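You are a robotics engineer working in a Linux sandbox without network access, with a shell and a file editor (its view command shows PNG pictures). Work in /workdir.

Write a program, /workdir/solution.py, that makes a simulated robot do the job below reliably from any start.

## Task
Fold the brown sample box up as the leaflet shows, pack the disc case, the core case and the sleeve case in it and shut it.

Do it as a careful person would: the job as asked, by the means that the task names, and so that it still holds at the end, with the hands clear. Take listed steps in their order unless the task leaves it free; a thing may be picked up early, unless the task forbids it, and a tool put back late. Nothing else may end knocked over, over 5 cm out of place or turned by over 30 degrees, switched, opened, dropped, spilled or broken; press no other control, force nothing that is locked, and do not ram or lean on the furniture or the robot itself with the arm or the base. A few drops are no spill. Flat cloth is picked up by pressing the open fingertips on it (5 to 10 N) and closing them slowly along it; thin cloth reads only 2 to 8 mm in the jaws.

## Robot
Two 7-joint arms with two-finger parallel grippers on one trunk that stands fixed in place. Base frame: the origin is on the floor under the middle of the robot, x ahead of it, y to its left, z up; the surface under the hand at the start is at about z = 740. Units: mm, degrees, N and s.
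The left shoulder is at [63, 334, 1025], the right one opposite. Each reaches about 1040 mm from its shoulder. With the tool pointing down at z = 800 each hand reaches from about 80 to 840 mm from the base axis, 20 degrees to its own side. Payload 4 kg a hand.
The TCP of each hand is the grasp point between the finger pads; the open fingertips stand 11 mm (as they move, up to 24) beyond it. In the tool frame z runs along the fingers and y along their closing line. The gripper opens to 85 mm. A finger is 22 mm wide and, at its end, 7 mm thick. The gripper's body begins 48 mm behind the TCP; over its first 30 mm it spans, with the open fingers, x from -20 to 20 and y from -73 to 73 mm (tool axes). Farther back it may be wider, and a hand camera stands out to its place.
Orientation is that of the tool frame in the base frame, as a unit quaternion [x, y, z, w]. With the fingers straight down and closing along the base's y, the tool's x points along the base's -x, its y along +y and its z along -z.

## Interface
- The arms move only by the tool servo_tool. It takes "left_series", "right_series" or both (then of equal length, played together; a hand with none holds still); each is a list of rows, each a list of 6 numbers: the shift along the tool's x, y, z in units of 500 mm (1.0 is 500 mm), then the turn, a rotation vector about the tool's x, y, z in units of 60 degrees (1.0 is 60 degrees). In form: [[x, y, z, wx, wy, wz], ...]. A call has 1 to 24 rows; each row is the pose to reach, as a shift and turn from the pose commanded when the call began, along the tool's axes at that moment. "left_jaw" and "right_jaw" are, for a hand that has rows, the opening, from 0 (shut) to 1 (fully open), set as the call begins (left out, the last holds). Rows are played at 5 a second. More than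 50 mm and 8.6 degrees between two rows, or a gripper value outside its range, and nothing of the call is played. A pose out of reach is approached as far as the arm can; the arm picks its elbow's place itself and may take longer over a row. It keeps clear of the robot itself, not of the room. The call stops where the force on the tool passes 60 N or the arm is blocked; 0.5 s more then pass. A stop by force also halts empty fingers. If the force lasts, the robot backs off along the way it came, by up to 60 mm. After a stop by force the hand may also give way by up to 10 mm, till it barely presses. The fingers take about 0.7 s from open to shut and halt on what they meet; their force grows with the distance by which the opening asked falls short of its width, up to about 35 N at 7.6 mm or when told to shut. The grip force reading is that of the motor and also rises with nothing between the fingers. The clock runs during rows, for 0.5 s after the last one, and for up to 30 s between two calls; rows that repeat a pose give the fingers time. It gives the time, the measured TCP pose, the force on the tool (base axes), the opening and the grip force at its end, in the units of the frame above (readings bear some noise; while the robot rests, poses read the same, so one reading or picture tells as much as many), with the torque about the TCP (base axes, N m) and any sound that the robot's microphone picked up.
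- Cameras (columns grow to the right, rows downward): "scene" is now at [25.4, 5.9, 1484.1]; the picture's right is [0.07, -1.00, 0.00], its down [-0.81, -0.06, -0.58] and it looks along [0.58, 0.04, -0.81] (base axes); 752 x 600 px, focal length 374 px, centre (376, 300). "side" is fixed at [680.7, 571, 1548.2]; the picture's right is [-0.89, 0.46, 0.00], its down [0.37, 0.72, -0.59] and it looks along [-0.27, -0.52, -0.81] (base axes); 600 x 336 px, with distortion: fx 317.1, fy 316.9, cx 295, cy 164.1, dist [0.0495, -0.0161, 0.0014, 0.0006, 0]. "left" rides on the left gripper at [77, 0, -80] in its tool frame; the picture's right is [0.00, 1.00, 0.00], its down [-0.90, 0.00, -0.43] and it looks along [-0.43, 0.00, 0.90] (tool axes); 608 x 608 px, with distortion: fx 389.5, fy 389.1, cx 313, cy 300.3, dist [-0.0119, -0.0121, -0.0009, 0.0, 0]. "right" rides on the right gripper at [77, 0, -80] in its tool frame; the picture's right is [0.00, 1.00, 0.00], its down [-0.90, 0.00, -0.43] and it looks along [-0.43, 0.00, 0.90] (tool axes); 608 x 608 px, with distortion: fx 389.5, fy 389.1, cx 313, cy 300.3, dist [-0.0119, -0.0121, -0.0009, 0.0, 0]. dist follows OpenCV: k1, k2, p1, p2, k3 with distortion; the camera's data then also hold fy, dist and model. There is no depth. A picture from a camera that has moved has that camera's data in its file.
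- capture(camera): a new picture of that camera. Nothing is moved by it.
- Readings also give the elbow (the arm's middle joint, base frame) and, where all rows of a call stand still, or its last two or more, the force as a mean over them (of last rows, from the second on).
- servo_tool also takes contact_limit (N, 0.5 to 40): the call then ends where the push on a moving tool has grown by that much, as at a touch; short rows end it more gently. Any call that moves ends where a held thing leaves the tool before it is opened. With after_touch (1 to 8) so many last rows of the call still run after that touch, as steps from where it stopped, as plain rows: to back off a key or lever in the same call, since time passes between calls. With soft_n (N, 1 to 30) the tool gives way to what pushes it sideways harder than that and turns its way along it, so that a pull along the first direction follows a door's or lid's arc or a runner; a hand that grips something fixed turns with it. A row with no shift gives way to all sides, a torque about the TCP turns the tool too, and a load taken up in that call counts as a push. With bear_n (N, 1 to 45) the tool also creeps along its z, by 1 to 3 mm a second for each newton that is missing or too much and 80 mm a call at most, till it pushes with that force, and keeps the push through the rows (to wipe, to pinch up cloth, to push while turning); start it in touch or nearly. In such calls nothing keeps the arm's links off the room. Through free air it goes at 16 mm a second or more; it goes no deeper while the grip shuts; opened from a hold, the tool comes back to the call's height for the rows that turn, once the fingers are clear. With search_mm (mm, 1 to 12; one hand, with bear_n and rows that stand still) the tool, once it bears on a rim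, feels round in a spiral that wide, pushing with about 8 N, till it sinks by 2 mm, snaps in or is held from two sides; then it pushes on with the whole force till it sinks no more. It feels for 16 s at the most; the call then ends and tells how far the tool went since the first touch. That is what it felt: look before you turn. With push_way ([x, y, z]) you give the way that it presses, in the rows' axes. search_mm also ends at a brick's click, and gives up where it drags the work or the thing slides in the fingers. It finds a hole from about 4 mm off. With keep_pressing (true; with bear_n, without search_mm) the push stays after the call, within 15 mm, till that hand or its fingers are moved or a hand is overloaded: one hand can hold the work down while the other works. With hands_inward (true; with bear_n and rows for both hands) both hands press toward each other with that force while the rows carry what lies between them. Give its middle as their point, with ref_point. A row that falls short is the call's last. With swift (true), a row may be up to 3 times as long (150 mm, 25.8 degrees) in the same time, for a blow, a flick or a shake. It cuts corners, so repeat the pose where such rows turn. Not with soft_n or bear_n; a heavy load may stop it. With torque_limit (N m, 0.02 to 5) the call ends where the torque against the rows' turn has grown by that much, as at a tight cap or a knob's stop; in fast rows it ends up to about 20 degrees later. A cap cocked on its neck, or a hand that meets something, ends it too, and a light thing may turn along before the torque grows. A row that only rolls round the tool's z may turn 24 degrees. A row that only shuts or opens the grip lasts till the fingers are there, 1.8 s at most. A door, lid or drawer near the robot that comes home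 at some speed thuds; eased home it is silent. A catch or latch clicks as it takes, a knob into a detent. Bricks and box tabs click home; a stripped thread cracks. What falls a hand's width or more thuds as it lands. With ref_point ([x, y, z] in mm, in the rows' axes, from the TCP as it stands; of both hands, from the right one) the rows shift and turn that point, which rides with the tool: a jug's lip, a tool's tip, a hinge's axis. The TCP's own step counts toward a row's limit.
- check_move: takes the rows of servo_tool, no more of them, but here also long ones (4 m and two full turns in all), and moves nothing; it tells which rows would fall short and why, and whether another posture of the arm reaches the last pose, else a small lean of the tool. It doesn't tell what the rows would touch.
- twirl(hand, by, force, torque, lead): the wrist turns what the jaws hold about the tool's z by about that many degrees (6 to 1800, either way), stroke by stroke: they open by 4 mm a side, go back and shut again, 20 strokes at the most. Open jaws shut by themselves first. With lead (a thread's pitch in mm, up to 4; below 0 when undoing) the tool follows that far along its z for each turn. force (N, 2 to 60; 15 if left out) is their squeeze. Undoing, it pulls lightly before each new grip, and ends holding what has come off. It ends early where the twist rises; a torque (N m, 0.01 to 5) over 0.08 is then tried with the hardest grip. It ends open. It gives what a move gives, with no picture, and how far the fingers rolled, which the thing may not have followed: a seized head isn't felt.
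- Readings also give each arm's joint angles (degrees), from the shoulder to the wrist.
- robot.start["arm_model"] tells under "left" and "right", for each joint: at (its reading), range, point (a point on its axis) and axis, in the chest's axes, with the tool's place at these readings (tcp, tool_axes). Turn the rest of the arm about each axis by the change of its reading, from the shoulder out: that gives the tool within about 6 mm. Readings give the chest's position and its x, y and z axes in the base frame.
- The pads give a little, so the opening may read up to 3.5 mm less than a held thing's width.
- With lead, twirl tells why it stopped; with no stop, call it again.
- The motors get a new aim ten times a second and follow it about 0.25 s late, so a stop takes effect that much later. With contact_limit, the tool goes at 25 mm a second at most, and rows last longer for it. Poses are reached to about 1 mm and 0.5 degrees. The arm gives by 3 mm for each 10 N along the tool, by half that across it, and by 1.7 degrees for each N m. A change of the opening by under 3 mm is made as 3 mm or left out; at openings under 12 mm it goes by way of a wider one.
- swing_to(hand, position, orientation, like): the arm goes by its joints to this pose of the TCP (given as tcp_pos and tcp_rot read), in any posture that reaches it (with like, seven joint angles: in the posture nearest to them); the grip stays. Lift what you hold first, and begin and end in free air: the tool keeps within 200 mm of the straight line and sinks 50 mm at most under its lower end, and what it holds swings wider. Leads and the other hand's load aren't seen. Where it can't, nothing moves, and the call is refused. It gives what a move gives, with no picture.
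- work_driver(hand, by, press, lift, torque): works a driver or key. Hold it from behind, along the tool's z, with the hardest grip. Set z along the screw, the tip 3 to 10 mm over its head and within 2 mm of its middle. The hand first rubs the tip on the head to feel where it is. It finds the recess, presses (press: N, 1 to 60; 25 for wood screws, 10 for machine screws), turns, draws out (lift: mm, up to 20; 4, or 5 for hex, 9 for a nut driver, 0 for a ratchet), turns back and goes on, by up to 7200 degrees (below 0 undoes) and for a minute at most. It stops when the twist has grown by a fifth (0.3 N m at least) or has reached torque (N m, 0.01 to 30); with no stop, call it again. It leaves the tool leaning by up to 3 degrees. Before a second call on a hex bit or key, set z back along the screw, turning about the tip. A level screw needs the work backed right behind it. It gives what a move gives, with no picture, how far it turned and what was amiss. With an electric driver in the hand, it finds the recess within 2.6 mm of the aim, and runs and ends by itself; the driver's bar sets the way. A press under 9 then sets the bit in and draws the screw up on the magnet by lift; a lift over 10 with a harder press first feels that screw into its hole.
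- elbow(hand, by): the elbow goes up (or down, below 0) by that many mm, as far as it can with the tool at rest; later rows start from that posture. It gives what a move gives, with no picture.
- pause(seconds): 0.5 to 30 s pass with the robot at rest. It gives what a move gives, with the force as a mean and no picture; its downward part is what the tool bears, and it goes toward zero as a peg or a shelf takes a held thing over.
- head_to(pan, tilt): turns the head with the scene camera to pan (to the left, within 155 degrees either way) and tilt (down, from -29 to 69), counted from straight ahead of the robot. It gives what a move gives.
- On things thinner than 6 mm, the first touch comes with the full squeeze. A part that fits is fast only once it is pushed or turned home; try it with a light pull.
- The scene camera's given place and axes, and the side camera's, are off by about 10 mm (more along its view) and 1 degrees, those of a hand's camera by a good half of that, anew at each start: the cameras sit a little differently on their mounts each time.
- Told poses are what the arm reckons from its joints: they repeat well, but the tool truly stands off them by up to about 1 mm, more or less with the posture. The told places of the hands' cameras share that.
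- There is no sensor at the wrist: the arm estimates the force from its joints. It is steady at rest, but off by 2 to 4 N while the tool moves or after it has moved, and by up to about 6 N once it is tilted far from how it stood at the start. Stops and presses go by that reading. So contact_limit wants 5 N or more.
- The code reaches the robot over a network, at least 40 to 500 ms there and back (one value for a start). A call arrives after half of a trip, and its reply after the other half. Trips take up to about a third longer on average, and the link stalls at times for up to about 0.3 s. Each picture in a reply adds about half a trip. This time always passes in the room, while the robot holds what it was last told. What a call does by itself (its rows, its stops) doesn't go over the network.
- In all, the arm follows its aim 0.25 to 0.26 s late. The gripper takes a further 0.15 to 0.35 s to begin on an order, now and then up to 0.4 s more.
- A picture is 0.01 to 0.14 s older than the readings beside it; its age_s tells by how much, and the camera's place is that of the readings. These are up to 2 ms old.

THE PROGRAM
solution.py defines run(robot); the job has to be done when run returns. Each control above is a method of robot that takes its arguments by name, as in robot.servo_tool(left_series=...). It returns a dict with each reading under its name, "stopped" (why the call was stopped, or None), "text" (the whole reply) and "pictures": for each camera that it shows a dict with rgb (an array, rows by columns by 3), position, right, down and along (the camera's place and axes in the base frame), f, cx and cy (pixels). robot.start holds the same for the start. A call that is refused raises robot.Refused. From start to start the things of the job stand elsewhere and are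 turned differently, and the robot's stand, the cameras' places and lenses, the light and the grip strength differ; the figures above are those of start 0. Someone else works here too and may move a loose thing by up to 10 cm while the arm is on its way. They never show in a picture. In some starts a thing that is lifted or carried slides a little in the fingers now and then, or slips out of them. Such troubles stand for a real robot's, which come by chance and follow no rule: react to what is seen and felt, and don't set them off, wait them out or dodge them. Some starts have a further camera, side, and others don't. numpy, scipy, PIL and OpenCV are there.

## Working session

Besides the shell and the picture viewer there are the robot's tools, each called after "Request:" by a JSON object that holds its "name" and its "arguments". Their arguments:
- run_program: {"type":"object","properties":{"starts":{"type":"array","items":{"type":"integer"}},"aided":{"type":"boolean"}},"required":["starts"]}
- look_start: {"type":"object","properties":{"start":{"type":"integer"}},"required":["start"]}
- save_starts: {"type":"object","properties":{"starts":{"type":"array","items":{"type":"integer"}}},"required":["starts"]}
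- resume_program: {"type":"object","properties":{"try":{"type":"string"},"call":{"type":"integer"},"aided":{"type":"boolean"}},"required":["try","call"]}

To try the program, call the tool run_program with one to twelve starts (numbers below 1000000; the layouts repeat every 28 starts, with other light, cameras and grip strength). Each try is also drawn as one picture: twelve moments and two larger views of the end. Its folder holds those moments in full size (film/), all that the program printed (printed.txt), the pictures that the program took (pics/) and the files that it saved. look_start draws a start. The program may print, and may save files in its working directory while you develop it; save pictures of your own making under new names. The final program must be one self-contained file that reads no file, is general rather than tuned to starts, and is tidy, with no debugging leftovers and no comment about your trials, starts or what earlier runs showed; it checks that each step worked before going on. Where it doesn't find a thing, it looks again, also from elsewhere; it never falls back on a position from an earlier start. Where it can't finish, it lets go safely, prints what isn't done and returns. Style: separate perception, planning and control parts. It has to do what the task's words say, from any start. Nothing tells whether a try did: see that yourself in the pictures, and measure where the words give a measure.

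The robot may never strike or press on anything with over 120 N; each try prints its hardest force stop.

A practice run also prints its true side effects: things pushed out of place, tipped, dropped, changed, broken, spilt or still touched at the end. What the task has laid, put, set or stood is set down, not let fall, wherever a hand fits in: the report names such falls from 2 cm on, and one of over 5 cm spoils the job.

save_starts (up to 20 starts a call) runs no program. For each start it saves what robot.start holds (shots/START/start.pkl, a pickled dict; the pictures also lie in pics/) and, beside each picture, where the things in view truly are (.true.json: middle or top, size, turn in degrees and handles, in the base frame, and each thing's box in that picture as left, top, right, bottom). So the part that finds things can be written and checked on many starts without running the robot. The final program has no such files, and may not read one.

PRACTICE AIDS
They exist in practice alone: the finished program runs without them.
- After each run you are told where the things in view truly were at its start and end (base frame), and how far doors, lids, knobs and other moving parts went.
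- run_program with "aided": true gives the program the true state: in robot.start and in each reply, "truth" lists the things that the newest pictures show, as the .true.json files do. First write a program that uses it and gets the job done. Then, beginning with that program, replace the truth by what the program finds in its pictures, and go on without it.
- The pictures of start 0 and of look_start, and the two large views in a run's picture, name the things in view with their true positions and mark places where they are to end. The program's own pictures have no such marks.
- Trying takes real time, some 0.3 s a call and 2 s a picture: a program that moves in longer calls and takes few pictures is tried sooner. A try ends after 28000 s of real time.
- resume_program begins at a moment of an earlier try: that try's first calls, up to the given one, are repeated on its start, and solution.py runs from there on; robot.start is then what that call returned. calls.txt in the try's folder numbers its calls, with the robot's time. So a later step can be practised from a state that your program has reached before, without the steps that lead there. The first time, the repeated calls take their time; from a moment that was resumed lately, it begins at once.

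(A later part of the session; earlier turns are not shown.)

```bash
cd /workdir; cat src/p4_control.py; cat dev/tail.py dev/build.py dev/lg.sh dev/v.sh dev/ed.py
```

```text
# =============================================================================
# Control
# =============================================================================

UNLOADED = 9


class Mishap(Exception):
    """A move did not go as planned; the step is to be looked at and tried again."""


class Hands:
    """Moves both hands through poses given in the base frame."""

    def __init__(self, robot):
        self.robot, self.reply, self.clicks = robot, robot.start, 0
        chest = pose(self.reply["chest position"], np.transpose(self.reply["chest axes"]))
        self.arms = {hand: Arm(self.reply["arm_model"][hand], chest) for hand in HANDS}
        self.aim = {hand: self.pose(hand) for hand in HANDS}
        self.jaw = {hand: self.opening(hand) for hand in HANDS}

    def pose(self, hand):
        return pose(self.reply[f"{hand}_tcp_pos"], Rotation.from_quat(self.reply[f"{hand}_tcp_rot"]).as_matrix())

    def force(self, hand):
        return np.array(self.reply[f"{hand}_contact_force"])

    def opening(self, hand):
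        return self.reply[f"{hand}_opening"]

    def angles(self, hand):
        return self.reply[f"{hand}_joint angles"]

    def loaded(self, hand, M, force):
        """The aim at which the hand stands at M with this force on its fingertips."""
        return self.arms[hand].aim_for(M, np.asarray(force, float), self.angles(hand))

    def pause(self, seconds):
        self._take(self.robot.pause(seconds=seconds))

    def go(self, hand, path, jaw=None, **options):
        return self.move({hand: path}, {} if jaw is None else {hand: jaw}, **options)

    def grip(self, hand, opening):
        """Sets the opening and gives the fingers time."""
        self.go(hand, self.aim[hand], opening, rest=4)

    def move(self, paths, jaws=(), step=45, rest=0, guard=None, carrying=False):
        """Takes the hands through their paths together, by at most step mm a row.

        Returns False where a touch of guard newtons ended the move early.
        """
        rows, jaws, hitches = self._rows(paths, step, rest), dict(jaws), 0
        self.jaw.update(jaws)
        while any(rows.values()):
            before = dict(self.aim)
            stop = self._play({hand: poses[:24] for hand, poses in rows.items()}, jaws, guard)
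            if not stop:
                rows, jaws = {hand: poses[24:] for hand, poses in rows.items()}, {}
                continue
            hitches += 1
            if "out of reach" in stop and hitches < 3:
                self.raise_elbows()
            elif guard and "force" in stop:
                return False
            elif "held thing" not in stop or carrying or hitches > 5:
                raise Mishap(stop)
            row = re.search(r"row (\d+)", stop)
            left = {hand: poses[min(int(row[1]) if row else 1, len(poses)) - 1:] for hand, poses in rows.items()}
            count = len(next(iter(left.values())))
            rows = self._rows({hand: left.get(hand, [before[hand]] * count) for hand in HANDS}, step, rest)
        return True

    def raise_elbows(self):
        for hand in HANDS:
            if norm(self.force(hand)) < UNLOADED:
                self._take(self.robot.elbow(hand=hand, by=200))

    def travel(self, goals, height, jaws=(), **options):
        """Takes the hands through free air to their goals, no lower than the height on the way."""
        self.move({hand: route(self.arms[hand], self.aim[hand], goal, height,
                               self.arms[hand].roll_sign * self.angles(hand)[6])
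                   for hand, goal in goals.items()}, jaws, rest=1, **options)
        for hand in goals:
            if norm(self.force(hand)) < UNLOADED:
                self.aim[hand] = self.pose(hand)

    def _rows(self, paths, step, rest):
        """Poses along the paths, near enough to each other to be the rows of a call."""
        paths = {hand: [self.aim[hand], *np.reshape(path, (-1, 4, 4))] for hand, path in paths.items()}
        legs = {hand: list(zip(path, path[1:])) for hand, path in paths.items()}
        lengths = np.max([[max(norm((B - A)[:3, 3]) / step, norm(turn_vector(A[:3, :3].T @ B[:3, :3])) / 8)
                           for A, B in pairs] for pairs in legs.values()], axis=0)
        ends = np.r_[0, np.cumsum(lengths + 1e-6)]
        times = np.interp(span(0, ends[-1], 1)[1:], ends, range(len(ends)))
        for corner, (before, after) in enumerate(zip(lengths, lengths[1:]), 1):
            if min(before, after) > 0.05 and self._bends(paths, corner):
                times = np.r_[times[abs(times - corner) > 1e-3], corner]
        times = [*np.sort(times), *[len(lengths)] * rest]
        indices = np.minimum(np.array(times, int), len(lengths) - 1)
        return {hand: [blend(*pairs[i], t - i) for i, t in zip(indices, times)] for hand, pairs in legs.items()}

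    @staticmethod
    def _bends(paths, corner):
        ways = [np.diff([M[:3, 3] for M in path[corner - 1:corner + 2]], axis=0) for path in paths.values()]
        return any(a @ b < cosd(25) * norm(a) * norm(b) for a, b in ways)

    def _play(self, rows, jaws, guard):
        """One call of servo_tool; returns why it stopped, or None."""
        call = {"contact_limit": guard} if guard else {}
        for hand, poses in rows.items():
            steps = [inv(self.aim[hand]) @ M for M in poses]
            call[f"{hand}_series"] = [[*map(float, S[:3, 3] / 500), *map(float, turn_vector(S[:3, :3]) / 60)]
                                      for S in steps]
            if hand in jaws:
                call[f"{hand}_jaw"] = float(np.clip(jaws[hand] / JAW_MAX, 0, 1))
        self._take(self.robot.servo_tool(**call))
        stop = self.reply["stopped"] or next((line for line in self.reply["text"].splitlines() if "out of reach" in line), None)
        self.aim.update({hand: poses[-1] for hand, poses in rows.items()})
        for hand in HANDS:
            loaded = norm(self.force(hand)) > UNLOADED
            felt = self.loaded(hand, self.pose(hand), self.force(hand)) if loaded else self.pose(hand)
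            if stop and (hand in rows or not loaded) or norm((felt - self.aim[hand])[:3, 3]) > 20:
                self.aim[hand] = felt
        return stop

    def _take(self, reply):
        self.reply = reply
        self.clicks += sum(line.count("click") for line in reply["text"].splitlines() if "heard" in line)


class Eyes:
    """Takes pictures, corrected for how each camera was found to sit on its mount."""

    def __init__(self, robot):
        self.robot, self.mounts = robot, {}

    def view(self, camera):
        picture = self.robot.capture(camera=camera)["pictures"][camera]
        return View(picture, self.mounts.get(camera, np.eye(4)))




# ---------------- dev harness ----------------
import pickle as _pk, time as _time, traceback as _tb
np.set_printoptions(precision=1, suppress=True, linewidth=200)
_LOG = open("log.txt", "w")
_AB = {'right side':'RS','left side':'LS','right front ear':'RF','left front ear':'LF','right back ear':'RB','left back ear':'LB','front wall':'FW','wall top':'TOP','inner wall':'IN','back wall':'BW','lid':'LID','flap':'FL','right wing':'RW','left wing':'LW'}
_S = {"truth": {}, "n": 0, "job": None}
def log(*a): print(*a, file=_LOG, flush=True)
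def _nm(n): return n.replace('brown sample box', '').strip().replace('lid ', '') or 'box'
class _Robot:
    def __init__(s, r): s._r = r; s.start = r.start; s.Refused = r.Refused
    def __getattr__(s, name):
        f = getattr(s._r, name)
        def call(**k):
            import sys
            fr = sys._getframe(1); st = []
            while fr and len(st) < 6:
                if fr.f_code.co_name not in ('_play', 'move', 'go', 'call', 'w', 'view', '<listcomp>', '_take'): st.append(fr.f_code.co_name)
                fr = fr.f_back
            r = f(**k); _S["n"] += 1
            if name == 'capture':
                for t in r.get('truth', []): _S["truth"][_nm(t['name'])] = t
            elif 'left_tcp_pos' in r:
                extra = [l[:150] for l in r['text'].split('\n') if l and not l.startswith(('time', 'left_', 'right_', 'chest', 'head', 'truth', 'left joints', 'right joints'))]
                extra = [l.split('; the commanded')[0].replace('stopped in row', 'stop').replace('the held thing left the tool', 'HTL').replace(' (1 is at the shoulder)', '').replace('heard: click, click', 'CLICK').replace('the force on the tool changed by as much as was asked', 'TOUCH').replace(' hand)', ')').replace(' hand out of reach', ' OOR').replace(', approached as far as the arm can', '') for l in extra if not l.startswith('stops so far') and st[0] != 'raise_elbows' and not ('as much as was asked' in l and st[0] == 'set_down')]
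                if extra: log('!%d' % _S["n"], st[0] + '/' + st[1], ' | '.join(extra))
                _S["last"] = (name, st[:3], [h for h in HANDS if h + '_series' in k])
            return r
        return call
_old_play = Hands._play
def _play(self, rows, jaws, guard):
    n = len(next(iter(rows.values())))
    g = min(cKDTree(apply(rows.get('left', [self.aim['left']] * n)[i], hand_shape(round(self.jaw['left'])))).query(apply(rows.get('right', [self.aim['right']] * n)[i], hand_shape(round(self.jaw['right']))))[0].min() for i in {*range(0, n, 2), n - 1})
    try: return _old_play(self, rows, jaws, guard)
    finally:
        j = _S["job"]; B = inv(j.box.frame) if j.box else np.eye(4)
        if g < 15: log('!%d gap%.0f' % (_S["n"], g), _S["last"][1][0])
        for h in rows:
            M = self.pose(h)
            log('     .', _S["n"], self.reply['time'], '/'.join(_S["last"][1][:2]), h[0], 'tip', apply(B @ M, TIP * Z), 'e', B[:3, :3] @ (M - rows[h][-1])[:3, 3], 'F', (B[:3, :3] @ self.force(h)).round().astype(int), 'o', self.opening(h), 'q', np.round(self.angles(h)).astype(int))
Hands._play = _play
def _state(job, tag, creases=()):
    T = _S["truth"]; b = job.box; s = '%s%d' % (tag, _S["n"])
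    if norm(b.frame[:2, 3] - _S.get('at', 0)) > 4: s += ' box%s%.0f' % (b.frame[:2, 3].round().astype(int), yaw_of(b.frame))
    _S['at'] = b.frame[:2, 3].copy()
    if 'box' in T:
        e, y = b.frame[:2, 3] - T['box']['centre'][:2], wrap(yaw_of(b.frame) - T['box']['yaw'])
        if norm(e) > 2.2 or abs(y) > 1.1: s += ' ERR%s%.1f' % (e, y)
        if T['box']['tilt']: s += ' TILT%s' % T['box']['tilt']
    if agreement(job.views, b) < 0.9: s += ' ag%.2f' % agreement(job.views, b)
    for k, a in _AB.items():
        t = T.get(k, {}).get('now')
        if k in creases and (abs(b.angles[k]) > 5 or abs(t or 0) > 5) or t is not None and abs(t - b.angles[k]) > 11: s += ' %s%.0f' % (a, b.angles[k]) + ('/%.0f' % t if t is not None and abs(t - b.angles[k]) > 2.5 else '')
    for n, c in job.cases.items():
        t = T.get(n + ' case'); old = _S.get(n)
        if old is None or norm(old - c.middle()) > 8: s += ' %s%s' % (n[0], c.middle()[:2].round().astype(int)) + ('' if c.lies_flat() else 'UP')
        _S[n] = c.middle()
        if t and norm(c.middle()[:2] - t['centre'][:2]) > 4.5: s += ' %sE%.0f' % (n[0], norm(c.middle()[:2] - t['centre'][:2]))
    log(s)
    _pk.dump(dict(box=job.box.__dict__, cases={k: tuple(v) for k, v in job.cases.items()}, table=job.table.__dict__, goal=job.goal, mounts=job.eyes.mounts, clicks=job.hands.clicks, step=_S.get("step")), open('state%d.pkl' % _S["n"], 'wb')) if SAVE else None
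def _wrap(cls, name, after=None, before=None):
    old = getattr(cls, name)
    def w(self, *a, **k):
        if before: before(self, *a, **k)
        try: r = old(self, *a, **k)
        except Mishap as m:
            if not getattr(m, 'seen', 0): log('   MISHAP', _S["n"], name, str(m)[:50] if 'row' not in str(m) else ''); m.seen = 1
            raise
        if after: after(self, r, *a, **k)
        return r
    setattr(cls, name, w)
_wrap(Job, 'look', lambda j, r, *a: _state(j, 'L', *a), lambda j, *a: _S["truth"].clear())
_wrap(Job, 'survey', lambda j, r: (log('goal', j.goal[:3, 3], round(yaw_of(j.goal))), _state(j, 'S')))
for _n in ('fold_panel', 'slide', 'fold_ears', 'close_front', 'raise_back', 'close_lid'): _wrap(Folder, _n, None, lambda f, *a, _n=_n: log('>' + _n.replace('fold_', '')) if _n != 'fold_panel' else 0)
for _n in ('carry', 'search_case'): _wrap(Job, _n, None, lambda f, *a, _n=_n: log('>' + _n, a[0], *(['%s%.0f c%.1f' % (a[1].hand[0], a[1].width, a[1].cost), a[2][:2, 3].round().astype(int)] if _n == 'carry' else [])))
_wrap(Job, 'find_grip')
def _plan(p, r, box, options):
    s, h = r; hd, tl = heading_and_tilt((inv(box.frame) @ h)[:3, :3])
    c = p.cost(s), p.cost(Stroke(other(s.hand), [h])), p.beside(s, [h])[0]
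    log('>%s:%s' % (s.hand[0], _AB.get(s.detail[0], s.detail[1])), *(['c%.1f,%.1f,%.1f' % c] if max(c) > 0.9 else []))
_wrap(Planner, 'with_hold', _plan)
_wrap(Planner, 'slide', lambda p, s, *a: log(s.hand[0], 'c%.1f' % p.cost(s)))
_old_held = held_case
def held_case(view, name, case, tool):
    c = _old_held(view, name, case, tool)
    D = c @ inv(inv(tool) @ case.frame); m = apply(inv(tool), case.middle()); d = apply(D, m) - m; a = turn_vector(D[:3, :3])[1]
    if norm(d) > 1.5 or abs(a) > 2: log('HELD', d[[0, 2]], '%.0f' % a)
    return c
_old_init, _old_steps, _old_run = Job.__init__, Job.steps, run
def _init(self, robot):
    _old_init(self, robot); _S["job"] = self
    if RESUME:
        d = _pk.loads(RESUME); self.box = Box(**d['box']); self.cases = {k: Case(*v) for k, v in d['cases'].items()}
        self.table = Table.__new__(Table); self.table.__dict__ = d['table']; self.goal = d['goal']; self.eyes.mounts = d['mounts']
        self.planner = Planner(self.hands.arms, self.table); self.folder = Folder(self.hands, self.planner); self.hands.clicks = d['clicks']; _S["n"] = RESUME_N
Job.__init__ = _init
Job.steps = lambda self: _old_steps(self)[FIRST:LAST]
def run(robot):
    t0 = _time.time()
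    try: _old_run(_Robot(robot))
    except Exception: log(' '.join(_tb.format_exc().split()[-45:])); print("crash")
    log('END n=%d t=%.0f r%.0f' % (_S["n"], _S["job"].hands.reply['time'], _time.time() - t0))
"usage: build.py final | build.py [first last] [state.pkl] ; EXTRA=file appended"
import sys,os,glob,re,zlib,base64
src=''.join(open(f).read() for f in sorted(glob.glob('/workdir/src/p*.py')))
a=sys.argv[1:]
if a[:1]!=['final']:
    first,last=(int(a[0]),int(a[1])) if len(a)>1 else (0,99)
    res='None'; n=0
    if len(a)>2:
        res='__import__("zlib").decompress(__import__("base64").b64decode(%r))'%base64.b64encode(zlib.compress(open(a[2],'rb').read())); n=int(re.findall(r'state(\d+)',a[2])[0])
    src+=f'\nFIRST,LAST,RESUME_N,SAVE={first},{last},{n},{os.environ.get("SAVE",1)}\nRESUME={res}\n'+open('/workdir/dev/tail.py').read()
    if os.environ.get('EXTRA'): src+=open(os.environ['EXTRA']).read()
open('/workdir/solution.py','w').write(src); compile(src,'s','exec'); print(src.count('\n'),'lines')
# lg.sh [n last runs]
for d in $(ls -d /workdir/runs/* | tail -${1:-1}); do echo "## $(basename $d)"; grep -v '^     \.' $d/log.txt | sed 's/  */ /g; s/\[ /[/g; s/ \]/]/g; s/^ //' | cut -c1-${W:-200} | tr '\n' ';' | sed 's/;L/ L/g; s/;/; /g'; echo; done
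# v.sh from to [run glob]: verbose lines of these calls
d=$(ls -d /workdir/runs/${3:-}* | tail -1)
awk -v a=$1 -v b=$2 '$1=="." && $2>=a && $2<=b' $d/log.txt | sed 's/  */ /g; s/\[ /[/g; s/ \]/]/g; s/^ \. //; s/\.0 / /g; s/ o 0 / /'
class F:
    def __init__(s,n):
        import glob; s.p=glob.glob(f'/workdir/src/{n}_*.py')[0]; s.s=open(s.p).read()
    def rep(s,a,b):
        assert s.s.count(a)==1,(s.s.count(a),a); s.s=s.s.replace(a,b); s.w(); return s
    def cut(s,a,b,new=''):
        assert s.s.count(a)==1,(s.s.count(a),a); i=s.s.index(a); j=s.s.index(b,i+1) if b else len(s.s); s.s=s.s[:i]+new+s.s[j:]; s.w(); return s
    def w(s): open(s.p,'w').write(s.s)
```

```bash
cd /workdir; sed -n 1,330p src/p5_job.py
```

```text
Recipe = namedtuple("Recipe", "push angle dwell")


class Folder:
    """The moves that fold card, each from the look before it to fingers clear of the box."""

    def __init__(self, hands, planner):
        self.hands, self.planner = hands, planner

    def approach(self, box, hand, start, hold, opening=0):
        """Brings the working hand to its start and the other one over the spot it is to hold down."""
        holder = other(hand)
        self.hands.travel({hand: start, holder: backed(hold, 20)}, clear_height(box), {hand: opening, holder: 0})

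    def press(self, hand, M, force):
        """Presses with the fingertips at M so that this force acts on them."""
        path = [backed(M, 1)] * int(norm((self.hands.pose(hand) - M)[:3, 3]) > 10)
        self.hands.go(hand, path + [self.hands.loaded(hand, M, force)], step=7, rest=1)
        if self.hands.force(hand) @ force < 0.5 * (force @ force):
            raise Mishap("the holding hand does not bear on the box")

    def leave(self, hand, hold):
        self.hands.go(hand, [hold, backed(hold, 20)], step=12)

    def fold_panel(self, box, holds, recipe):
        """Folds a panel well past where it is to stay, since it springs back; returns its name."""
        stroke, hold = self.planner.panel_fold(box, holds)
        (name, camera), hand, holder = stroke.detail, stroke.hand, other(stroke.hand)
        crease, panel, angle = box.crease(name), PANELS[name], box.angles[name]
        self.approach(box, hand, finger(crease, panel.width + 6, 20, camera), hold)
        if angle < 20:
            self.press(holder, hold, 42 * Z - 0.55 * recipe.push * crease[:3, 0])
            crease = self._lift_edge(hand, crease, panel, max(angle, 0), recipe.push, camera)
        self.press(holder, hold, 22 * Z)
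        self._sweep(hand, crease, panel, max(angle - 15, 20), recipe, camera)
        self.leave(holder, hold)
        return name

    def _lift_edge(self, hand, crease, panel, angle, push, camera):
        """Pushes on the panel's edge and takes it up by friction; returns the crease's frame at the height felt."""
        hands, out, width = self.hands, crease[:3, 0], panel.width

        def felt():
            x, _, z = apply(inv(crease) @ hands.pose(hand), TIP * Z)
            return np.array([x - TIP_HALF_WIDTH, z])

        def lifting(a, share=1.0):
            force = share * push * (cosd(a) * out + sind(a) * Z) + crease_force(crease, panel, a, width)
            return hands.loaded(hand, finger(crease, edge * cosd(a), edge * (sind(a) - sind(angle)), camera), force)

        beside = finger(crease, width + 5, 0, camera)
        hands.go(hand, [raised(beside, 3), hands.loaded(hand, beside, 7 * Z)], step=7, rest=1)
        if felt()[1] > 2.3:
            raise Mishap("the finger came down on something")
        crease = raised(crease, felt()[1])
        hands.go(hand, hands.loaded(hand, finger(crease, width, 0, camera), push * out + 4 * Z), step=5, rest=1)
        edge = felt()[0] / cosd(angle)
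        if edge < width - 7:
            raise Mishap("the finger did not meet the edge")
        hands.go(hand, [lifting(a) for a in span(angle + 5, 28, 8)], step=4)
        if norm(felt() + [0, edge * sind(angle)]) < edge - 7:
            raise Mishap("the edge slipped off the finger")
        hands.go(hand, [lifting(38, 0.75), lifting(48, 0.5), lifting(52, 0.2),
                        finger(crease, width + 6, width * 0.8, camera)], step=6)
        return crease

    def _sweep(self, hand, crease, panel, first, recipe, camera):
        """Takes a panel that stands clear of the table round to the recipe's angle, and lets it back."""
        hands, width = self.hands, panel.width

        def pushing(angle):
            force = crease_force(crease, panel, angle, width - 11) * np.clip((angle - 50) / 40, 0, 1)
            return hands.loaded(hand, folding_finger(crease, width, angle, camera), force)

        hands.go(hand, [finger(crease, width + 6, 2, camera), *map(pushing, span(first, recipe.angle, 10))], step=7, rest=1)
        if recipe.dwell:
            hands.pause(recipe.dwell)
        way_back = [folding_finger(crease, width, a, camera) for a in span(recipe.angle - 10, 55, 15)]
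        hands.go(hand, way_back + [finger(crease, width / 2 + 10, 58, camera)], step=12)

    def slide(self, box, goal):
        """Pinches a raised side and slides the blank over the table to the goal; returns where it is left."""
        stroke, hands = self.planner.slide(box, goal), self.hands
        hand = stroke.hand
        hands.travel({hand: backed(stroke.poses[0], 40), other(hand): ASIDE[other(hand)]}, clear_height(box),
                     {hand: stroke.opening})
        if not hands.go(hand, stroke.poses[0], guard=8):
            raise Mishap("the fingers came down on the side")
        hands.grip(hand, 0)
        hands.go(hand, [raised(M, 1) for M in stroke.poses], step=20, rest=1)
        hands.grip(hand, stroke.opening)
        hands.go(hand, backed(stroke.poses[-1], 45))

    def fold_ears(self, box, ears):
        stroke, hold = self.planner.ear_fold(box, ears)
        hand = stroke.hand

        def turning(ear, angles, height=10):
            return [ear_finger(box, ear, a, *stroke.detail, height) for a in angles]

        self.approach(box, hand, turning(ears[0], [-45], 65)[0], hold)
        self.press(other(hand), hold, 25 * Z)
        for ear in ears:
            self.hands.go(hand, turning(ear, [-45], 65))
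            self.hands.go(hand, turning(ear, span(-45, 135, 15)), step=11, rest=2)
            self.hands.go(hand, turning(ear, span(115, 40, 20)) + turning(ear, [40], 65), step=20)
        self.leave(other(hand), hold)

    def close_front(self, box):
        """Raises the front wall, lays the inner wall over the ears and presses its tabs into the slots."""
        hands, hold, angle = self.hands, base_hold(box), box.angles["front wall"]
        if angle > 78:
            self.approach(box, "left", straddle(box, -7, 60), hold, STRADDLE)
            self.press("right", hold, 22 * Z)
            hands.go("left", straddle(box, -7, 16), step=8)
        else:
            self.approach(box, "left", raised(inner_wall_pinch(box, 0), 35) if angle < 28 else rolling_over(box)[0], hold, 36)
            self.press("right", hold, 25 * Z)
            if angle < 28:
                self._raise_front(box, max(angle, 0))
            hands.go("left", rolling_over(box)[:4], STRADDLE, step=12)
            hands.go("left", rolling_over(box)[4:], step=4, rest=1)
        hands.go("left", straddle(box, -CARD / 2, 9, 0, 10), 0, step=4, rest=4)
        hands.go("left", straddle(box, -CARD / 2, 9, 0, 14), 14, step=4, rest=2)
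        self.leave("right", hold)
        self._seat_tabs(box)

    def _raise_front(self, box, angle):
        hands = self.hands
        hands.go("left", inner_wall_pinch(box, angle), step=12)
        hands.grip("left", 0)
        hands.go("left", [inner_wall_pinch(box, a) for a in span(angle, 80, 10)], step=6, rest=5)
        hands.go("left", [inner_wall_pinch(box, a) for a in (65, 50)], step=10)
        hands.grip("left", 38)
        hands.go("left", backed(hands.aim["left"], 35))

    def _seat_tabs(self, box):
        """The right hand presses the double wall down while the left one's jaws bring the tabs over the slots."""
        hands, top = self.hands, wall_press(box)
        over = shifted(raised(top, 25), 70 * box.frame[:3, 1])
        hands.go("right", [raised(hands.aim["right"], 35), over, raised(top, 18)], step=30)
        for opening in (10, 8.5, 11.5, 7):
            hands.go("left", straddle(box, -0.5, 9, 0, 11), opening, step=4, rest=4)
            self.press("right", top, 36 * Z)
            if hands.clicks:
                break
            hands.move({"left": hands.aim["left"], "right": raised(top, 4)}, {"left": 15}, step=7, rest=2)
        hands.go("right", [top, raised(top, 25), over], step=15)
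        hands.go("left", straddle(box, -CARD / 2, 11, 0, 9), 45, rest=4)
        hands.go("left", straddle(box, -CARD / 2, 75, 0, 9), step=20)

    def break_back(self, box):
        """Breaks the back wall's crease by lifting the lid by a wing, so that a finger fits under the lid."""
        stroke, hold = self.planner.back_fold(box)
        hands, angle = self.hands, box.angles["back wall"]

        def pinch(a):
            return wing_pinch(box, *stroke.detail, a)

        self.approach(box, "right", backed(pinch(angle), 45), hold, stroke.opening)
        self.press("left", hold, 22 * Z)
        hands.go("right", pinch(angle), step=12)
        hands.grip("right", 0)
        hands.go("right", [pinch(a) for a in span(angle, BACK_SWING, 5)], step=10, rest=5)
        hands.go("right", [pinch(a) for a in span(BACK_SWING, 26, 5)], step=10)
        hands.grip("right", stroke.opening)
        hands.go("right", backed(pinch(26), 50))
        self.leave("left", hold)

    def _stand_lid_up(self, box, spread):
        """The left hand holds the front wall down while the right one pushes the back wall upright by the lid."""
        back, lid = box.angles["back wall"], box.angles["lid"]
        path = [lid_push(box, a, lid, spread) for a in span(back, 91, 6)]
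        self.hands.travel({"left": raised(front_hold(box), 20), "right": shifted(path[0], 30 * box.frame[:3, 1])},
                          clear_height(box), {"left": 0, "right": spread})
        self.press("left", front_hold(box), 20 * Z)
        self.hands.go("right", path, step=10)

    def raise_back(self, box):
        """Holds the back wall upright till its crease has set, and lets it back."""
        hands = self.hands
        self._stand_lid_up(box, 0)
        hands.pause(8)
        hands.go("right", [lid_push(box, a, box.angles["lid"], 0) for a in span(85, 35, 6)], step=15)
        hands.go("right", shifted(hands.aim["right"], 30 * box.frame[:3, 1]))
        self.leave("left", front_hold(box))

    def close_lid(self, box):
        """Brings the lid forward, tucks its flap in behind the front wall and presses it level."""
        hands, hold, ahead = self.hands, front_hold(box), -box.frame[:3, 1]
        self._stand_lid_up(box, LID_SPREAD)
        hands.go("right", [lid_push(box, 90, a) for a in span(box.angles["lid"], 35, 5)], step=10)
        self._gently({"right": [lid_push(box, 90, a) for a in (40, 45, 50, 55)] + [lid_clamp(box, 58)]})
        hands.go("left", [hold, raised(hold, 5), shifted(hold, 45 * ahead + 12 * Z),
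                          shifted(flap_finger(box, 64, 30), 35 * ahead)], step=12)
        self._gently({"right": lid_clamp(box, 64)})
        hands.go("left", [flap_finger(box, 64, a) for a in span(30, 70, 10)], step=8)
        hands.go("left", [flap_finger(box, 64, a) for a in span(80, 112, 8)], step=4, rest=1)
        tuck = ((70, 114, 23), (76, 114, 21), (80, 110, 14))
        self._gently({"left": [flap_finger(box, *t) for t in tuck], "right": [lid_clamp(box, t[0]) for t in tuck]})
        hands.go("left", shifted(hands.aim["left"], 60 * ahead + 25 * Z), step=10)
        self.level_lid(box, 0)

    def level_lid(self, box, extra):
        hands = self.hands
        self._gently({"right": [lid_clamp(box, a) for a in span(84, 94 + extra, 4)]})
        hands.pause(8)
        hands.go("right", shifted(hands.aim["right"], 25 * Z + 10 * box.frame[:3, 1]), step=4)

    def _gently(self, paths):
        if not self.hands.move(paths, step=4, rest=1, guard=15):
            raise Mishap("the lid caught on something")


# =============================================================================
# The job
# =============================================================================

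TABLE_LEVEL = 740.0
SIDE_RECIPE = Recipe(push=26, angle=149, dwell=12)
INNER_WALL_RECIPE = Recipe(push=27, angle=141, dwell=2)
WING_RECIPE = Recipe(push=25, angle=177, dwell=2)
FLAP_RECIPE = Recipe(push=34, angle=95, dwell=0)
SIDE_HOLDS = {"right side": (-45, 0), "left side": (45, 0)}
WING_HOLDS = {"right wing": (-40, 170), "left wing": (40, 170)}
FRONT_LATCHED = {"front wall": 89, "wall top": 81, "inner wall": 99, "right side": 89, "left side": 89,
                 "right front ear": 90, "left front ear": 90}
FRONT_SPRUNG = {"front wall": 52, "wall top": 40, "inner wall": 75}


class Unfinished(Exception):
    """A step could not be done."""


class Job:
    """Does the steps in order, looking after each one and repeating it until it has worked."""

    def __init__(self, robot):
        self.robot, self.hands, self.eyes = robot, Hands(robot), Eyes(robot)
        self.box = self.table = self.planner = self.folder = self.goal = None
        self.cases, self.views = {}, []

    def steps(self):
        return [("finding the blank and the cases", self.survey),
                ("raising the sides", self.raise_sides),
                ("folding the ears in", self.fold_ears),
                ("closing the front wall", self.close_front),
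                ("creasing the wings and the flap", self.crease_lid),
                ("raising the back wall", self.raise_back),
                *((f"packing the {name} case", functools.partial(self.pack, name)) for name in CASES),
                ("shutting the lid", self.shut)]

    def until(self, done, action, creases=(), tries=4):
        """Repeats the action, measuring these creases after it, until done says so."""
        trouble = "it did not hold"
        for _ in range(tries):
            if done():
                return
            try:
                action()
            except Mishap as mishap:
                trouble = str(mishap)
                self.planner.shun_last()
                self.let_go()
            self.look(creases)
        if not done():
            raise Unfinished(trouble)

    def let_go(self):
        """Opens fingers that may be round something and takes both hands up, the one that holds the box last."""
        hands = self.hands
        for hand in sorted(HANDS, key=lambda h: hands.force(h)[2] * (hands.opening(h) < 1)):
            try:
                here = hands.pose(hand)
                hands.go(hand, here, hands.opening(hand) + 14 if hands.opening(hand) > 1 else None, step=10, rest=3)
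                here = backed(here, 45)
                hands.go(hand, [here, raised(here, max(self.table.level + 100 - here[2, 3], 0))], step=12)
            except Mishap:
                continue

    # ----- Looking -----

    def survey(self):
        """Finds the blank, calibrates the cameras on it, and maps the table and the cases."""
        for pan, tilt in ((0, 56), (12, 62), (-12, 50)):
            self.hands.travel(ASIDE, ASIDE["left"][2, 3], dict.fromkeys(HANDS, 0))
            self.robot.head_to(pan=pan, tilt=tilt)
            self.eyes.mounts = {}
            scene = self.eyes.view("scene")
            rough = refine_box([scene], search_box([scene], Box(flat_pose(450, 0, TABLE_LEVEL, 0))), [], (4, 1.5))
            views = {hand: [] for hand in HANDS}
            for poses in calibration_poses(rough):
                self.hands.travel(poses, 0)
                for hand in HANDS:
                    views[hand].append(self.eyes.view(hand))
            self.views = [views[hand][-1] for hand in HANDS]
            self.eyes.mounts, self.box = calibrate(views, search_box(self.views, rough))
            correction = self.box.frame @ inv(rough.frame)
            unmoved = norm(self.box.middle() - rough.middle()) < 60 and abs(yaw_of(correction)) < 5
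            if unmoved and min(agreement(views[hand], self.box) for hand in HANDS) > 0.7:
                break
        else:
            raise Unfinished("the blank was not found")
        scene.pose = correction @ scene.told
        self.eyes.mounts["scene"] = inv(scene.told) @ scene.pose
        self.table = Table(scene, self.box.frame[2, 3], [self.box])
        self.note_cases([scene], 4)
        self.table = Table(scene, self.table.level, [self.box, *self.cases.values()])
        self.planner = Planner(self.hands.arms, self.table)
        self.folder = Folder(self.hands, self.planner)
        self.goal = self.planner.work_place()
        self.note_cases(self.views)
        for name in CASES:
            if name not in self.cases:
                self.search_case(name)

    def look(self, creases=()):
        """Measures the box's pose and these creases with both hand cameras, and notes the cases in view."""
        guess = self.box
        for _ in range(3):
            self.hands.travel(watch_poses(guess), clear_height(guess), dict.fromkeys(HANDS, 0))
            self.views = [self.eyes.view(hand) for hand in HANDS]
            box = measure_box(self.views, guess, creases)
            if box is None:
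                guess = search_box(self.views + [self.eyes.view("scene")], guess)
                creases = [name for name in PANELS if name in creases or guess.angles[name]]
            else:
                self.box = box
                return self.note_cases(self.views)
        raise Unfinished("the box was lost from sight")
```

```bash
cd /workdir; sed -n 331,570p src/p5_job.py
```

```text
    def level_at(self, point):
        x, y, _ = apply(inv(self.box.frame), point)
        return self.table.level + CARD * (abs(x) < 100 and abs(y) < 60)

    def sight(self, views, name):
        """The case as the best of the views shows it, and its misfit."""
        known = self.cases.get(name)
        level = self.level_at(known.middle()) if known else self.table.level
        return min((find_case(view, name, level) for view in views), key=lambda fit: fit[1])

    def note_cases(self, views, tolerance=1.5):
        for name in CASES:
            case, misfit = self.sight(views, name)
            if misfit < tolerance:
                self.cases[name] = case

    def search_case(self, name):
        """Looks for a case with the head camera, then with the hand cameras along the table."""
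        for x, y in ((None, None), (430, 170), (360, 400), (580, 380)):
            poses = ASIDE if x is None else {
                hand: pose([x, y * own_side(hand), self.table.level + 300], attitude(0)) for hand in HANDS}
            self.hands.travel(poses, clear_height(self.box), dict.fromkeys(HANDS, 0))
            case, misfit = self.sight([self.eyes.view(camera) for camera in (["scene"] if x is None else HANDS)], name)
            if misfit < 5:
                self.cases[name] = case
                return
        raise Unfinished(f"the {name} case was not found")

    # ----- Folding -----

    def angle(self, crease):
        return self.box.angles[crease]

    def expect(self, angles):
        self.box = self.box.folded(angles)

    def fold(self, holds, recipe, least, rest):
        """Folds one of the panels in holds till it stays at the least angle; rest is where it tends to."""
        pushes = itertools.count(recipe.push, 2.5)

        def action():
            self.clear_work_zone()
            started = max(holds, key=self.angle)
            choice = {started: holds[started]} if self.angle(started) > 15 else holds
            self.expect({self.folder.fold_panel(self.box, choice, recipe._replace(push=next(pushes))): rest})

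        self.until(lambda: max(map(self.angle, holds)) >= least, action, list(holds), 5)

    def raise_sides(self):
        """Raises the side that is easier to get at, slides the blank by it to the work place, and raises the other."""
        def in_place():
            error = inv(self.goal) @ self.box.frame
            return norm(error[:2, 3]) < 10 and abs(yaw_of(error)) < 4

        def slide():
            self.clear_work_zone()
            self.folder.slide(self.box, self.goal)
            self.box = self.box.at(self.goal)

        self.fold(SIDE_HOLDS, SIDE_RECIPE, 65, 85)
        self.until(in_place, slide, list(SIDE_HOLDS))
        for name, spot in SIDE_HOLDS.items():
            self.fold({name: spot}, SIDE_RECIPE, 77, 85)

    def fold_ears(self):
        for end in ("front", "back"):
            ears = [f"right {end} ear", f"left {end} ear"]

            def open_ears():
                return [ear for ear in ears if self.angle(ear) < 60]

            def action():
                self.clear_work_zone()
                self.folder.fold_ears(self.box, open_ears())
                self.expect(dict.fromkeys(ears, 82))

            self.until(lambda: not open_ears(), action, ears + list(SIDE_HOLDS))

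    def close_front(self):
        def action():
            try:
                self.folder.close_front(self.box)
            finally:
                self.expect(FRONT_LATCHED if self.hands.clicks else FRONT_SPRUNG)

        self.fold({"inner wall": (0, 20)}, INNER_WALL_RECIPE, 55, 78)
        self.hands.clicks = 0
        self.until(lambda: self.hands.clicks > 0 and self.angle("front wall") > 82, action, ["front wall", "inner wall"])

    def crease_lid(self):
        for name, spot in WING_HOLDS.items():
            self.fold({name: spot}, WING_RECIPE, 88, 96)
        self.fold({"flap": (0, 125)}, FLAP_RECIPE, 35, 51)

    def raise_back(self):
        def action():
            if self.angle("back wall") < 12:
                self.folder.break_back(self.box)
                self.expect({"back wall": 20})
            else:
                self.folder.raise_back(self.box)
                self.expect({"back wall": 42})

        self.until(lambda: self.angle("back wall") > 30, action, ["back wall", "lid"], 5)

    def shut(self):
        def action():
            self.folder.close_lid(self.box)
            self.expect({"back wall": 88, "lid": 91, "flap": 89})

        self.until(lambda: self.angle("back wall") > 80 and self.angle("lid") > 84, action, ["back wall", "lid", "flap"])

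    # ----- Handling the cases -----

    def neighbours(self, name):
        """Points on what the fingers must keep clear of when they grip this case."""
        things = [self.box] + [case for n, case in self.cases.items() if n != name]
        points = np.vstack([surface_points(thing) for thing in things])
        return points[points[:, 2] > self.table.level + 8]

    def packing_grip(self, name):
        return self.planner.grips(self.cases[name], self.neighbours(name), axes=(1,), leans=(0,))[0]

    def clear_work_zone(self):
        """Moves the cases that lie in the way, or where they are hard to pick up, to free places."""
        def in_the_way(name):
            zone = self.planner.work_zone(self.box, self.goal)
            return TABLE_GRID.read(zone, self.cases[name].solids()[0]).min() < 4

        for name in CASES:
            self.until(lambda: not in_the_way(name), lambda: self.park(name))

    def park(self, name):
        def best_grip():
            return self.planner.grips(self.cases[name], self.neighbours(name))[0]

        grip = self.find_grip(name, best_grip)
        zone = self.planner.work_zone(self.box, self.goal)
        place = self.planner.parking(self.cases[name], grip, zone, [c for n, c in self.cases.items() if n != name])
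        if place is None:
            raise Unfinished(f"there is no room for the {name} case")
        self.carry(name, grip, place)

    def is_packed(self, name):
        case = self.cases[name]
        x, y, _ = apply(inv(self.box.frame), case.middle()) - [*PACKED_AT[name], 0]
        askew = wrap(2 * yaw_of(inv(self.box.frame) @ case.frame)) / 2
        return case.lies_flat() and abs(x) < 8 and abs(y) < 8 and abs(askew) < 12

    def pack(self, name):
        def action():
            if self.packing_grip(name).cost > 1.2:
                return self.park(name)
            grip = self.find_grip(name, lambda: self.packing_grip(name))
            places = [self.box.frame @ flat_pose(*PACKED_AT[name], CARD, yaw) for yaw in (0, 180)]
            held = inv(self.cases[name].frame) @ grip.pose
            self.carry(name, grip, min(places, key=lambda place: self.planner.strain(grip.hand, [place @ held])))

        self.until(lambda: self.is_packed(name), action, tries=6)

    def find_grip(self, name, best_grip):
        """Brings a hand over the case, looks at it from there, and returns the grip for where it truly lies."""
        for _ in range(5):
            grip, expected = best_grip(), self.cases[name]
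            idle = other(grip.hand)
            self.hands.travel({grip.hand: raised(grip.pose, 115), idle: ASIDE[idle]}, clear_height(self.box),
                              {grip.hand: grip.width + 16})
            case, misfit = self.sight([self.eyes.view(grip.hand)], name)
            if misfit > 3:
                self.search_case(name)
                continue
            self.cases[name] = case
            fresh = best_grip()
            if norm(case.middle() - expected.middle()) < 30 and fresh.hand == grip.hand:
                return fresh
        raise Mishap(f"the {name} case could not be made out")

    def carry(self, name, grip, place):
        """Picks the case up and sets it down at the place, or back where it was if something is in the way there."""
        hands, hand, case = self.hands, grip.hand, self.cases[name]
        hands.travel({hand: backed(grip.pose, 30)}, grip.pose[2, 3] + 70, {hand: grip.width + 16})
        if not hands.go(hand, grip.pose, guard=8):
            raise Mishap(f"the fingers came down on the {name} case")
        hands.grip(hand, grip.width - 7)
        if abs(hands.opening(hand) + 1.5 - grip.width) > 3.5:
            raise Mishap(f"the {name} case is not between the fingers")
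        held = inv(hands.pose(hand)) @ case.frame
        if not self.set_down(name, grip, held, place):
            self.set_down(name, grip, held, case.frame, anyhow=True)
            raise Mishap(f"something is in the way of the {name} case")

    def set_down(self, name, grip, held, place, anyhow=False):
        """Takes the held case over the place and lowers it till it touches; says whether it was let go there."""
        hands, hand, size = self.hands, grip.hand, self.cases[name].size
        around = self.neighbours(name)
        here = (hands.pose(hand) @ held)[:3, 3]
        lift = height_over(around, here, place[:3, 3], self.table.level) - place[2, 3]
        hover = height_over(around, place[:3, 3], place[:3, 3], self.table.level) - place[2, 3]
        goal = place @ inv(held)
        try:
            hands.travel({hand: raised(goal, hover)}, goal[2, 3] + lift, step=30, carrying=True)
            if hands.opening(hand) < grip.width - 5:
                raise Mishap(f"the {name} case slipped out")
            tool = hands.pose(hand)
            held = held_case(self.eyes.view(hand), name, Case(tool @ held, size), tool)
            goal = place @ inv(held)
            hands.go(hand, raised(goal, hover), carrying=True)
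            hands.go(hand, raised(goal, -3), guard=7, carrying=True)
        finally:
            x, y = hands.pose(hand)[:2, 3]
            self.cases[name] = Case(flat_pose(x, y, place[2, 3], yaw_of(hands.pose(hand) @ held)), size)
        if hands.pose(hand)[2, 3] > goal[2, 3] + 11 and not anyhow:
            return False
        hands.grip(hand, grip.width + 5)
        hands.go(hand, raised(hands.aim[hand], max(hover, 30)), step=15)
        self.cases[name] = Case(place, size)
        return True


def run(robot):
    job = Job(robot)
    steps = job.steps()
    for done, (_, step) in enumerate(steps):
        try:
            step()
        except (Unfinished, Mishap) as trouble:
            job.let_go()
            print(f"Stopped, because {trouble}. Not done: " + "; ".join(what for what, _ in steps[done:]) + ".")
            break
    else:
        print("The box is folded, packed and shut.")
    try:
        job.hands.travel(ASIDE, ASIDE["left"][2, 3] - 100)
    except Mishap as trouble:
        print(f"The hands could not be moved aside: {trouble}")
```

```bash
cd /workdir; ls; ls pics | head -50; ls runs | tail -15; ls dev; cat shots/0/*scene*.true.json 2>/dev/null | head -c 3000
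```

```text
dev
pics
runs
shots
solution.py
src
src_v1
start0
m.png
o1.png
045_start0
046_start0
046_start16
046_start3
046_start6
047_start1
047_start2
047_start4
047_start5
047_start6
047_start7
047_start8
047_start9
048_start7
049_start8
build.py
c1.py
e1.py
e2.py
e3.py
e4.py
e5.py
e6.py
e7.py
ed.py
f1.py
f2.py
f3.py
fitk.py
g1.py
g2.py
g3.py
g4.py
g5.py
g6.py
g7.py
last.sh
ld.py
lg.sh
lib0.py
lib1.py
lib2.py
m1.py
m2.py
mont.py
ortho.py
t1.py
t10.py
t11.py
t12.py
t2.py
t3.py
t4.py
t5.py
t6.py
t7.py
t8.py
t9.py
tail.py
v.sh
x1.py
```

```bash
cd /workdir; ls shots/0 shots/0/* | head -30; cat dev/t7.py dev/ld.py dev/e2.py
```

```text
shots/0/start.pkl

shots/0:
pics
start.pkl

shots/0/pics:
000_left.json
000_left.png
000_left.true.json
000_right.json
000_right.png
000_right.true.json
000_scene.json
000_scene.png
000_scene.true.json
000_side.json
000_side.png
000_side.true.json
exec(open('/workdir/dev/ld.py').read())
run=sys.argv[1]; rows=[]
for n in map(int,sys.argv[2:]):
    ps,vs,st=look_pics(run,n); b=st['box']; ims=[]
    for p,v in zip(ps,vs):
        im=overlay(p,v,b.solids() if os.environ.get('S') else [],1)
        shape=v.silhouette(b.solids()); outline=shape&grown(~shape,1)
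        im[outline]=(255,0,255); im[tuple(np.round(v.rim).astype(int).T[::-1])]=(0,255,255); ims.append(im[:430])
    rows.append(np.hstack(ims))
cv2.imwrite('/workdir/pics/m.png',np.vstack(rows)[...,::-1])
import sys,pickle,json,glob,time,os
exec(''.join(open(f).read() for f in sorted(glob.glob('/workdir/src/p*.py'))))
np.set_printoptions(precision=1,suppress=True,linewidth=170)
def pic(f):
    d=json.load(open(f[:-4]+'.json')); d['rgb']=cv2.imread(f)[...,::-1]; return d
def pics(run,cam): return [pic(f) for f in sorted(glob.glob(glob.glob(f'/workdir/runs/{run}*')[0]+f'/pics/*_{cam}.png'))]
def state(run,n):
    d=pickle.load(open(glob.glob(f'/workdir/runs/{run}*')[0]+f'/state{n}.pkl','rb')); d['box']=Box(**d['box']); d['cases']={k:Case(*v) for k,v in d['cases'].items()}; return d
def overlay(p,v,solids,s=1):
    lens=np.array([[v.focal[0],0,v.centre[0]],[0,v.focal[1],v.centre[1]],[0,0,1]])
    im=cv2.undistort(np.ascontiguousarray(p['rgb']),lens,np.array(p.get('dist',np.zeros(5)),float)); im=cv2.resize(im,None,fx=s,fy=s,interpolation=cv2.INTER_CUBIC)
    for h in v.hulls(solids): cv2.polylines(im,[np.round(((h+.5)*s-.5)*8).astype(np.int32)],True,(255,0,255),1,cv2.LINE_AA,3)
    return im
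def shot(s):
    d=pickle.load(open(f'/workdir/shots/{s}/start.pkl','rb'))
    th={t['name']:t for f in glob.glob(f'/workdir/shots/{s}/pics/*.true.json') for t in json.load(open(f))['things']}
    v=View(d['pictures']['scene']); T=th['brown sample box']; tb=Box(flat_pose(*T['centre'][:2],740,T['yaw']))
    b=refine_box([v],tb,[],(10,4,1.5)); v.pose=tb.frame@inv(b.frame)@v.pose
    cs={n:Case(flat_pose(*th[n+' case']['centre'][:2],740,th[n+' case']['yaw']),CASE_SIZE) for n in CASES}
    tab=Table(v,740,[tb,*cs.values()]); chest=pose(d['chest position'],np.transpose(d['chest axes']))
    return tb,cs,Planner({h:Arm(d['arm_model'][h],chest) for h in HANDS},tab)
def look_pics(run,n):
    "the two hand pictures of the look that ended at call n"
    d=glob.glob(f'/workdir/runs/{run}*')[0]
    fs=[f for f in sorted(glob.glob(d+'/pics/*.png')) if not os.path.basename(f).startswith('000')]
    ps=[pic(f) for f in fs]; st=state(run,n)
    caps=[int(l.split()[0].rstrip(':.')) for l in open(d+'/calls.txt') if 'capture' in l]
    caps=caps[-len(fs):]
    ps=[ps[caps.index(k)] for k in (n-1,n)]
    return ps,[View(p,st['mounts'][h]) for p,h in zip(ps,HANDS)],st

_old_play2 = Hands._play
def _play(self, rows, jaws, guard):
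    r = _old_play2(self, rows, jaws, guard); j = _S['job']
    if _S['last'][1][0] not in ('travel', 'press'):
        _S['truth'].clear(); j.eyes.view('left'); j.eyes.view('scene'); T = _S['truth']
        b = apply(inv(j.box.frame), T['box']['centre']) if 'box' in T else Z
        log(_S['last'][1][0][:7], '%.1f' % b[1], ' '.join('%s%.0f' % (_AB[k], T[k]['now']) for k in ('back wall', 'lid', 'flap') if k in T))
    return r
Hands._play = _play
```

```bash
cd /workdir; W=140 bash -c 'for r in 047_start1 047_start2; do grep -v "^     \." runs/$r/log.txt | head -14 | tr "\n" ";"; echo; done'; python3 dev/t7.py 047_start1 27; cp pics/m.png pics/m1.png; python3 dev/t7.py 047_start2 55; python3 -c "
import cv2,numpy as np
a=cv2.imread('/workdir/pics/m1.png');b=cv2.imread('/workdir/pics/m.png');cv2.imwrite('/workdir/pics/m.png',np.vstack([a,b]))"
```

```text
goal [465.  55. 740.] 180;S13 box[429 -17]-81 d[669 196] c[503 373] s[ 467 -321];>r:RS;L27 ag0.80 RS65/86 RF0/-12 RB0/-12;>r:RS;L36 RS73/87 RF0/-13 RB0/-13;>slide;l c0.3;L45 box[468  55]-180 RS73 RF0/-13;>r:RS;L56 RS88 RF0/-13;>l:LS;L72 LS85 RF0/-13;>ears;
goal [430.  55. 740.] 180;S13 box[458 -13]-60 d[325 315] c[494 247] cE5 s[ 486 -242];>carry core l44 c0.0 [492 304];L27 c[492 304];>carry sleeve r44 c0.0 [ 492 -288];HELD [-0.   4.2] 0;L41 s[ 491 -287];>r:RS;L55 ag0.84 RS67/86;>slide;r c2.2;L64 box[430  54]-180 RS69;>r:RS;!65 travel/approach right OOR: row 15 (row 15: joint 6, 7 at its end; short by 3.0 mm and 2.0 degre;
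```

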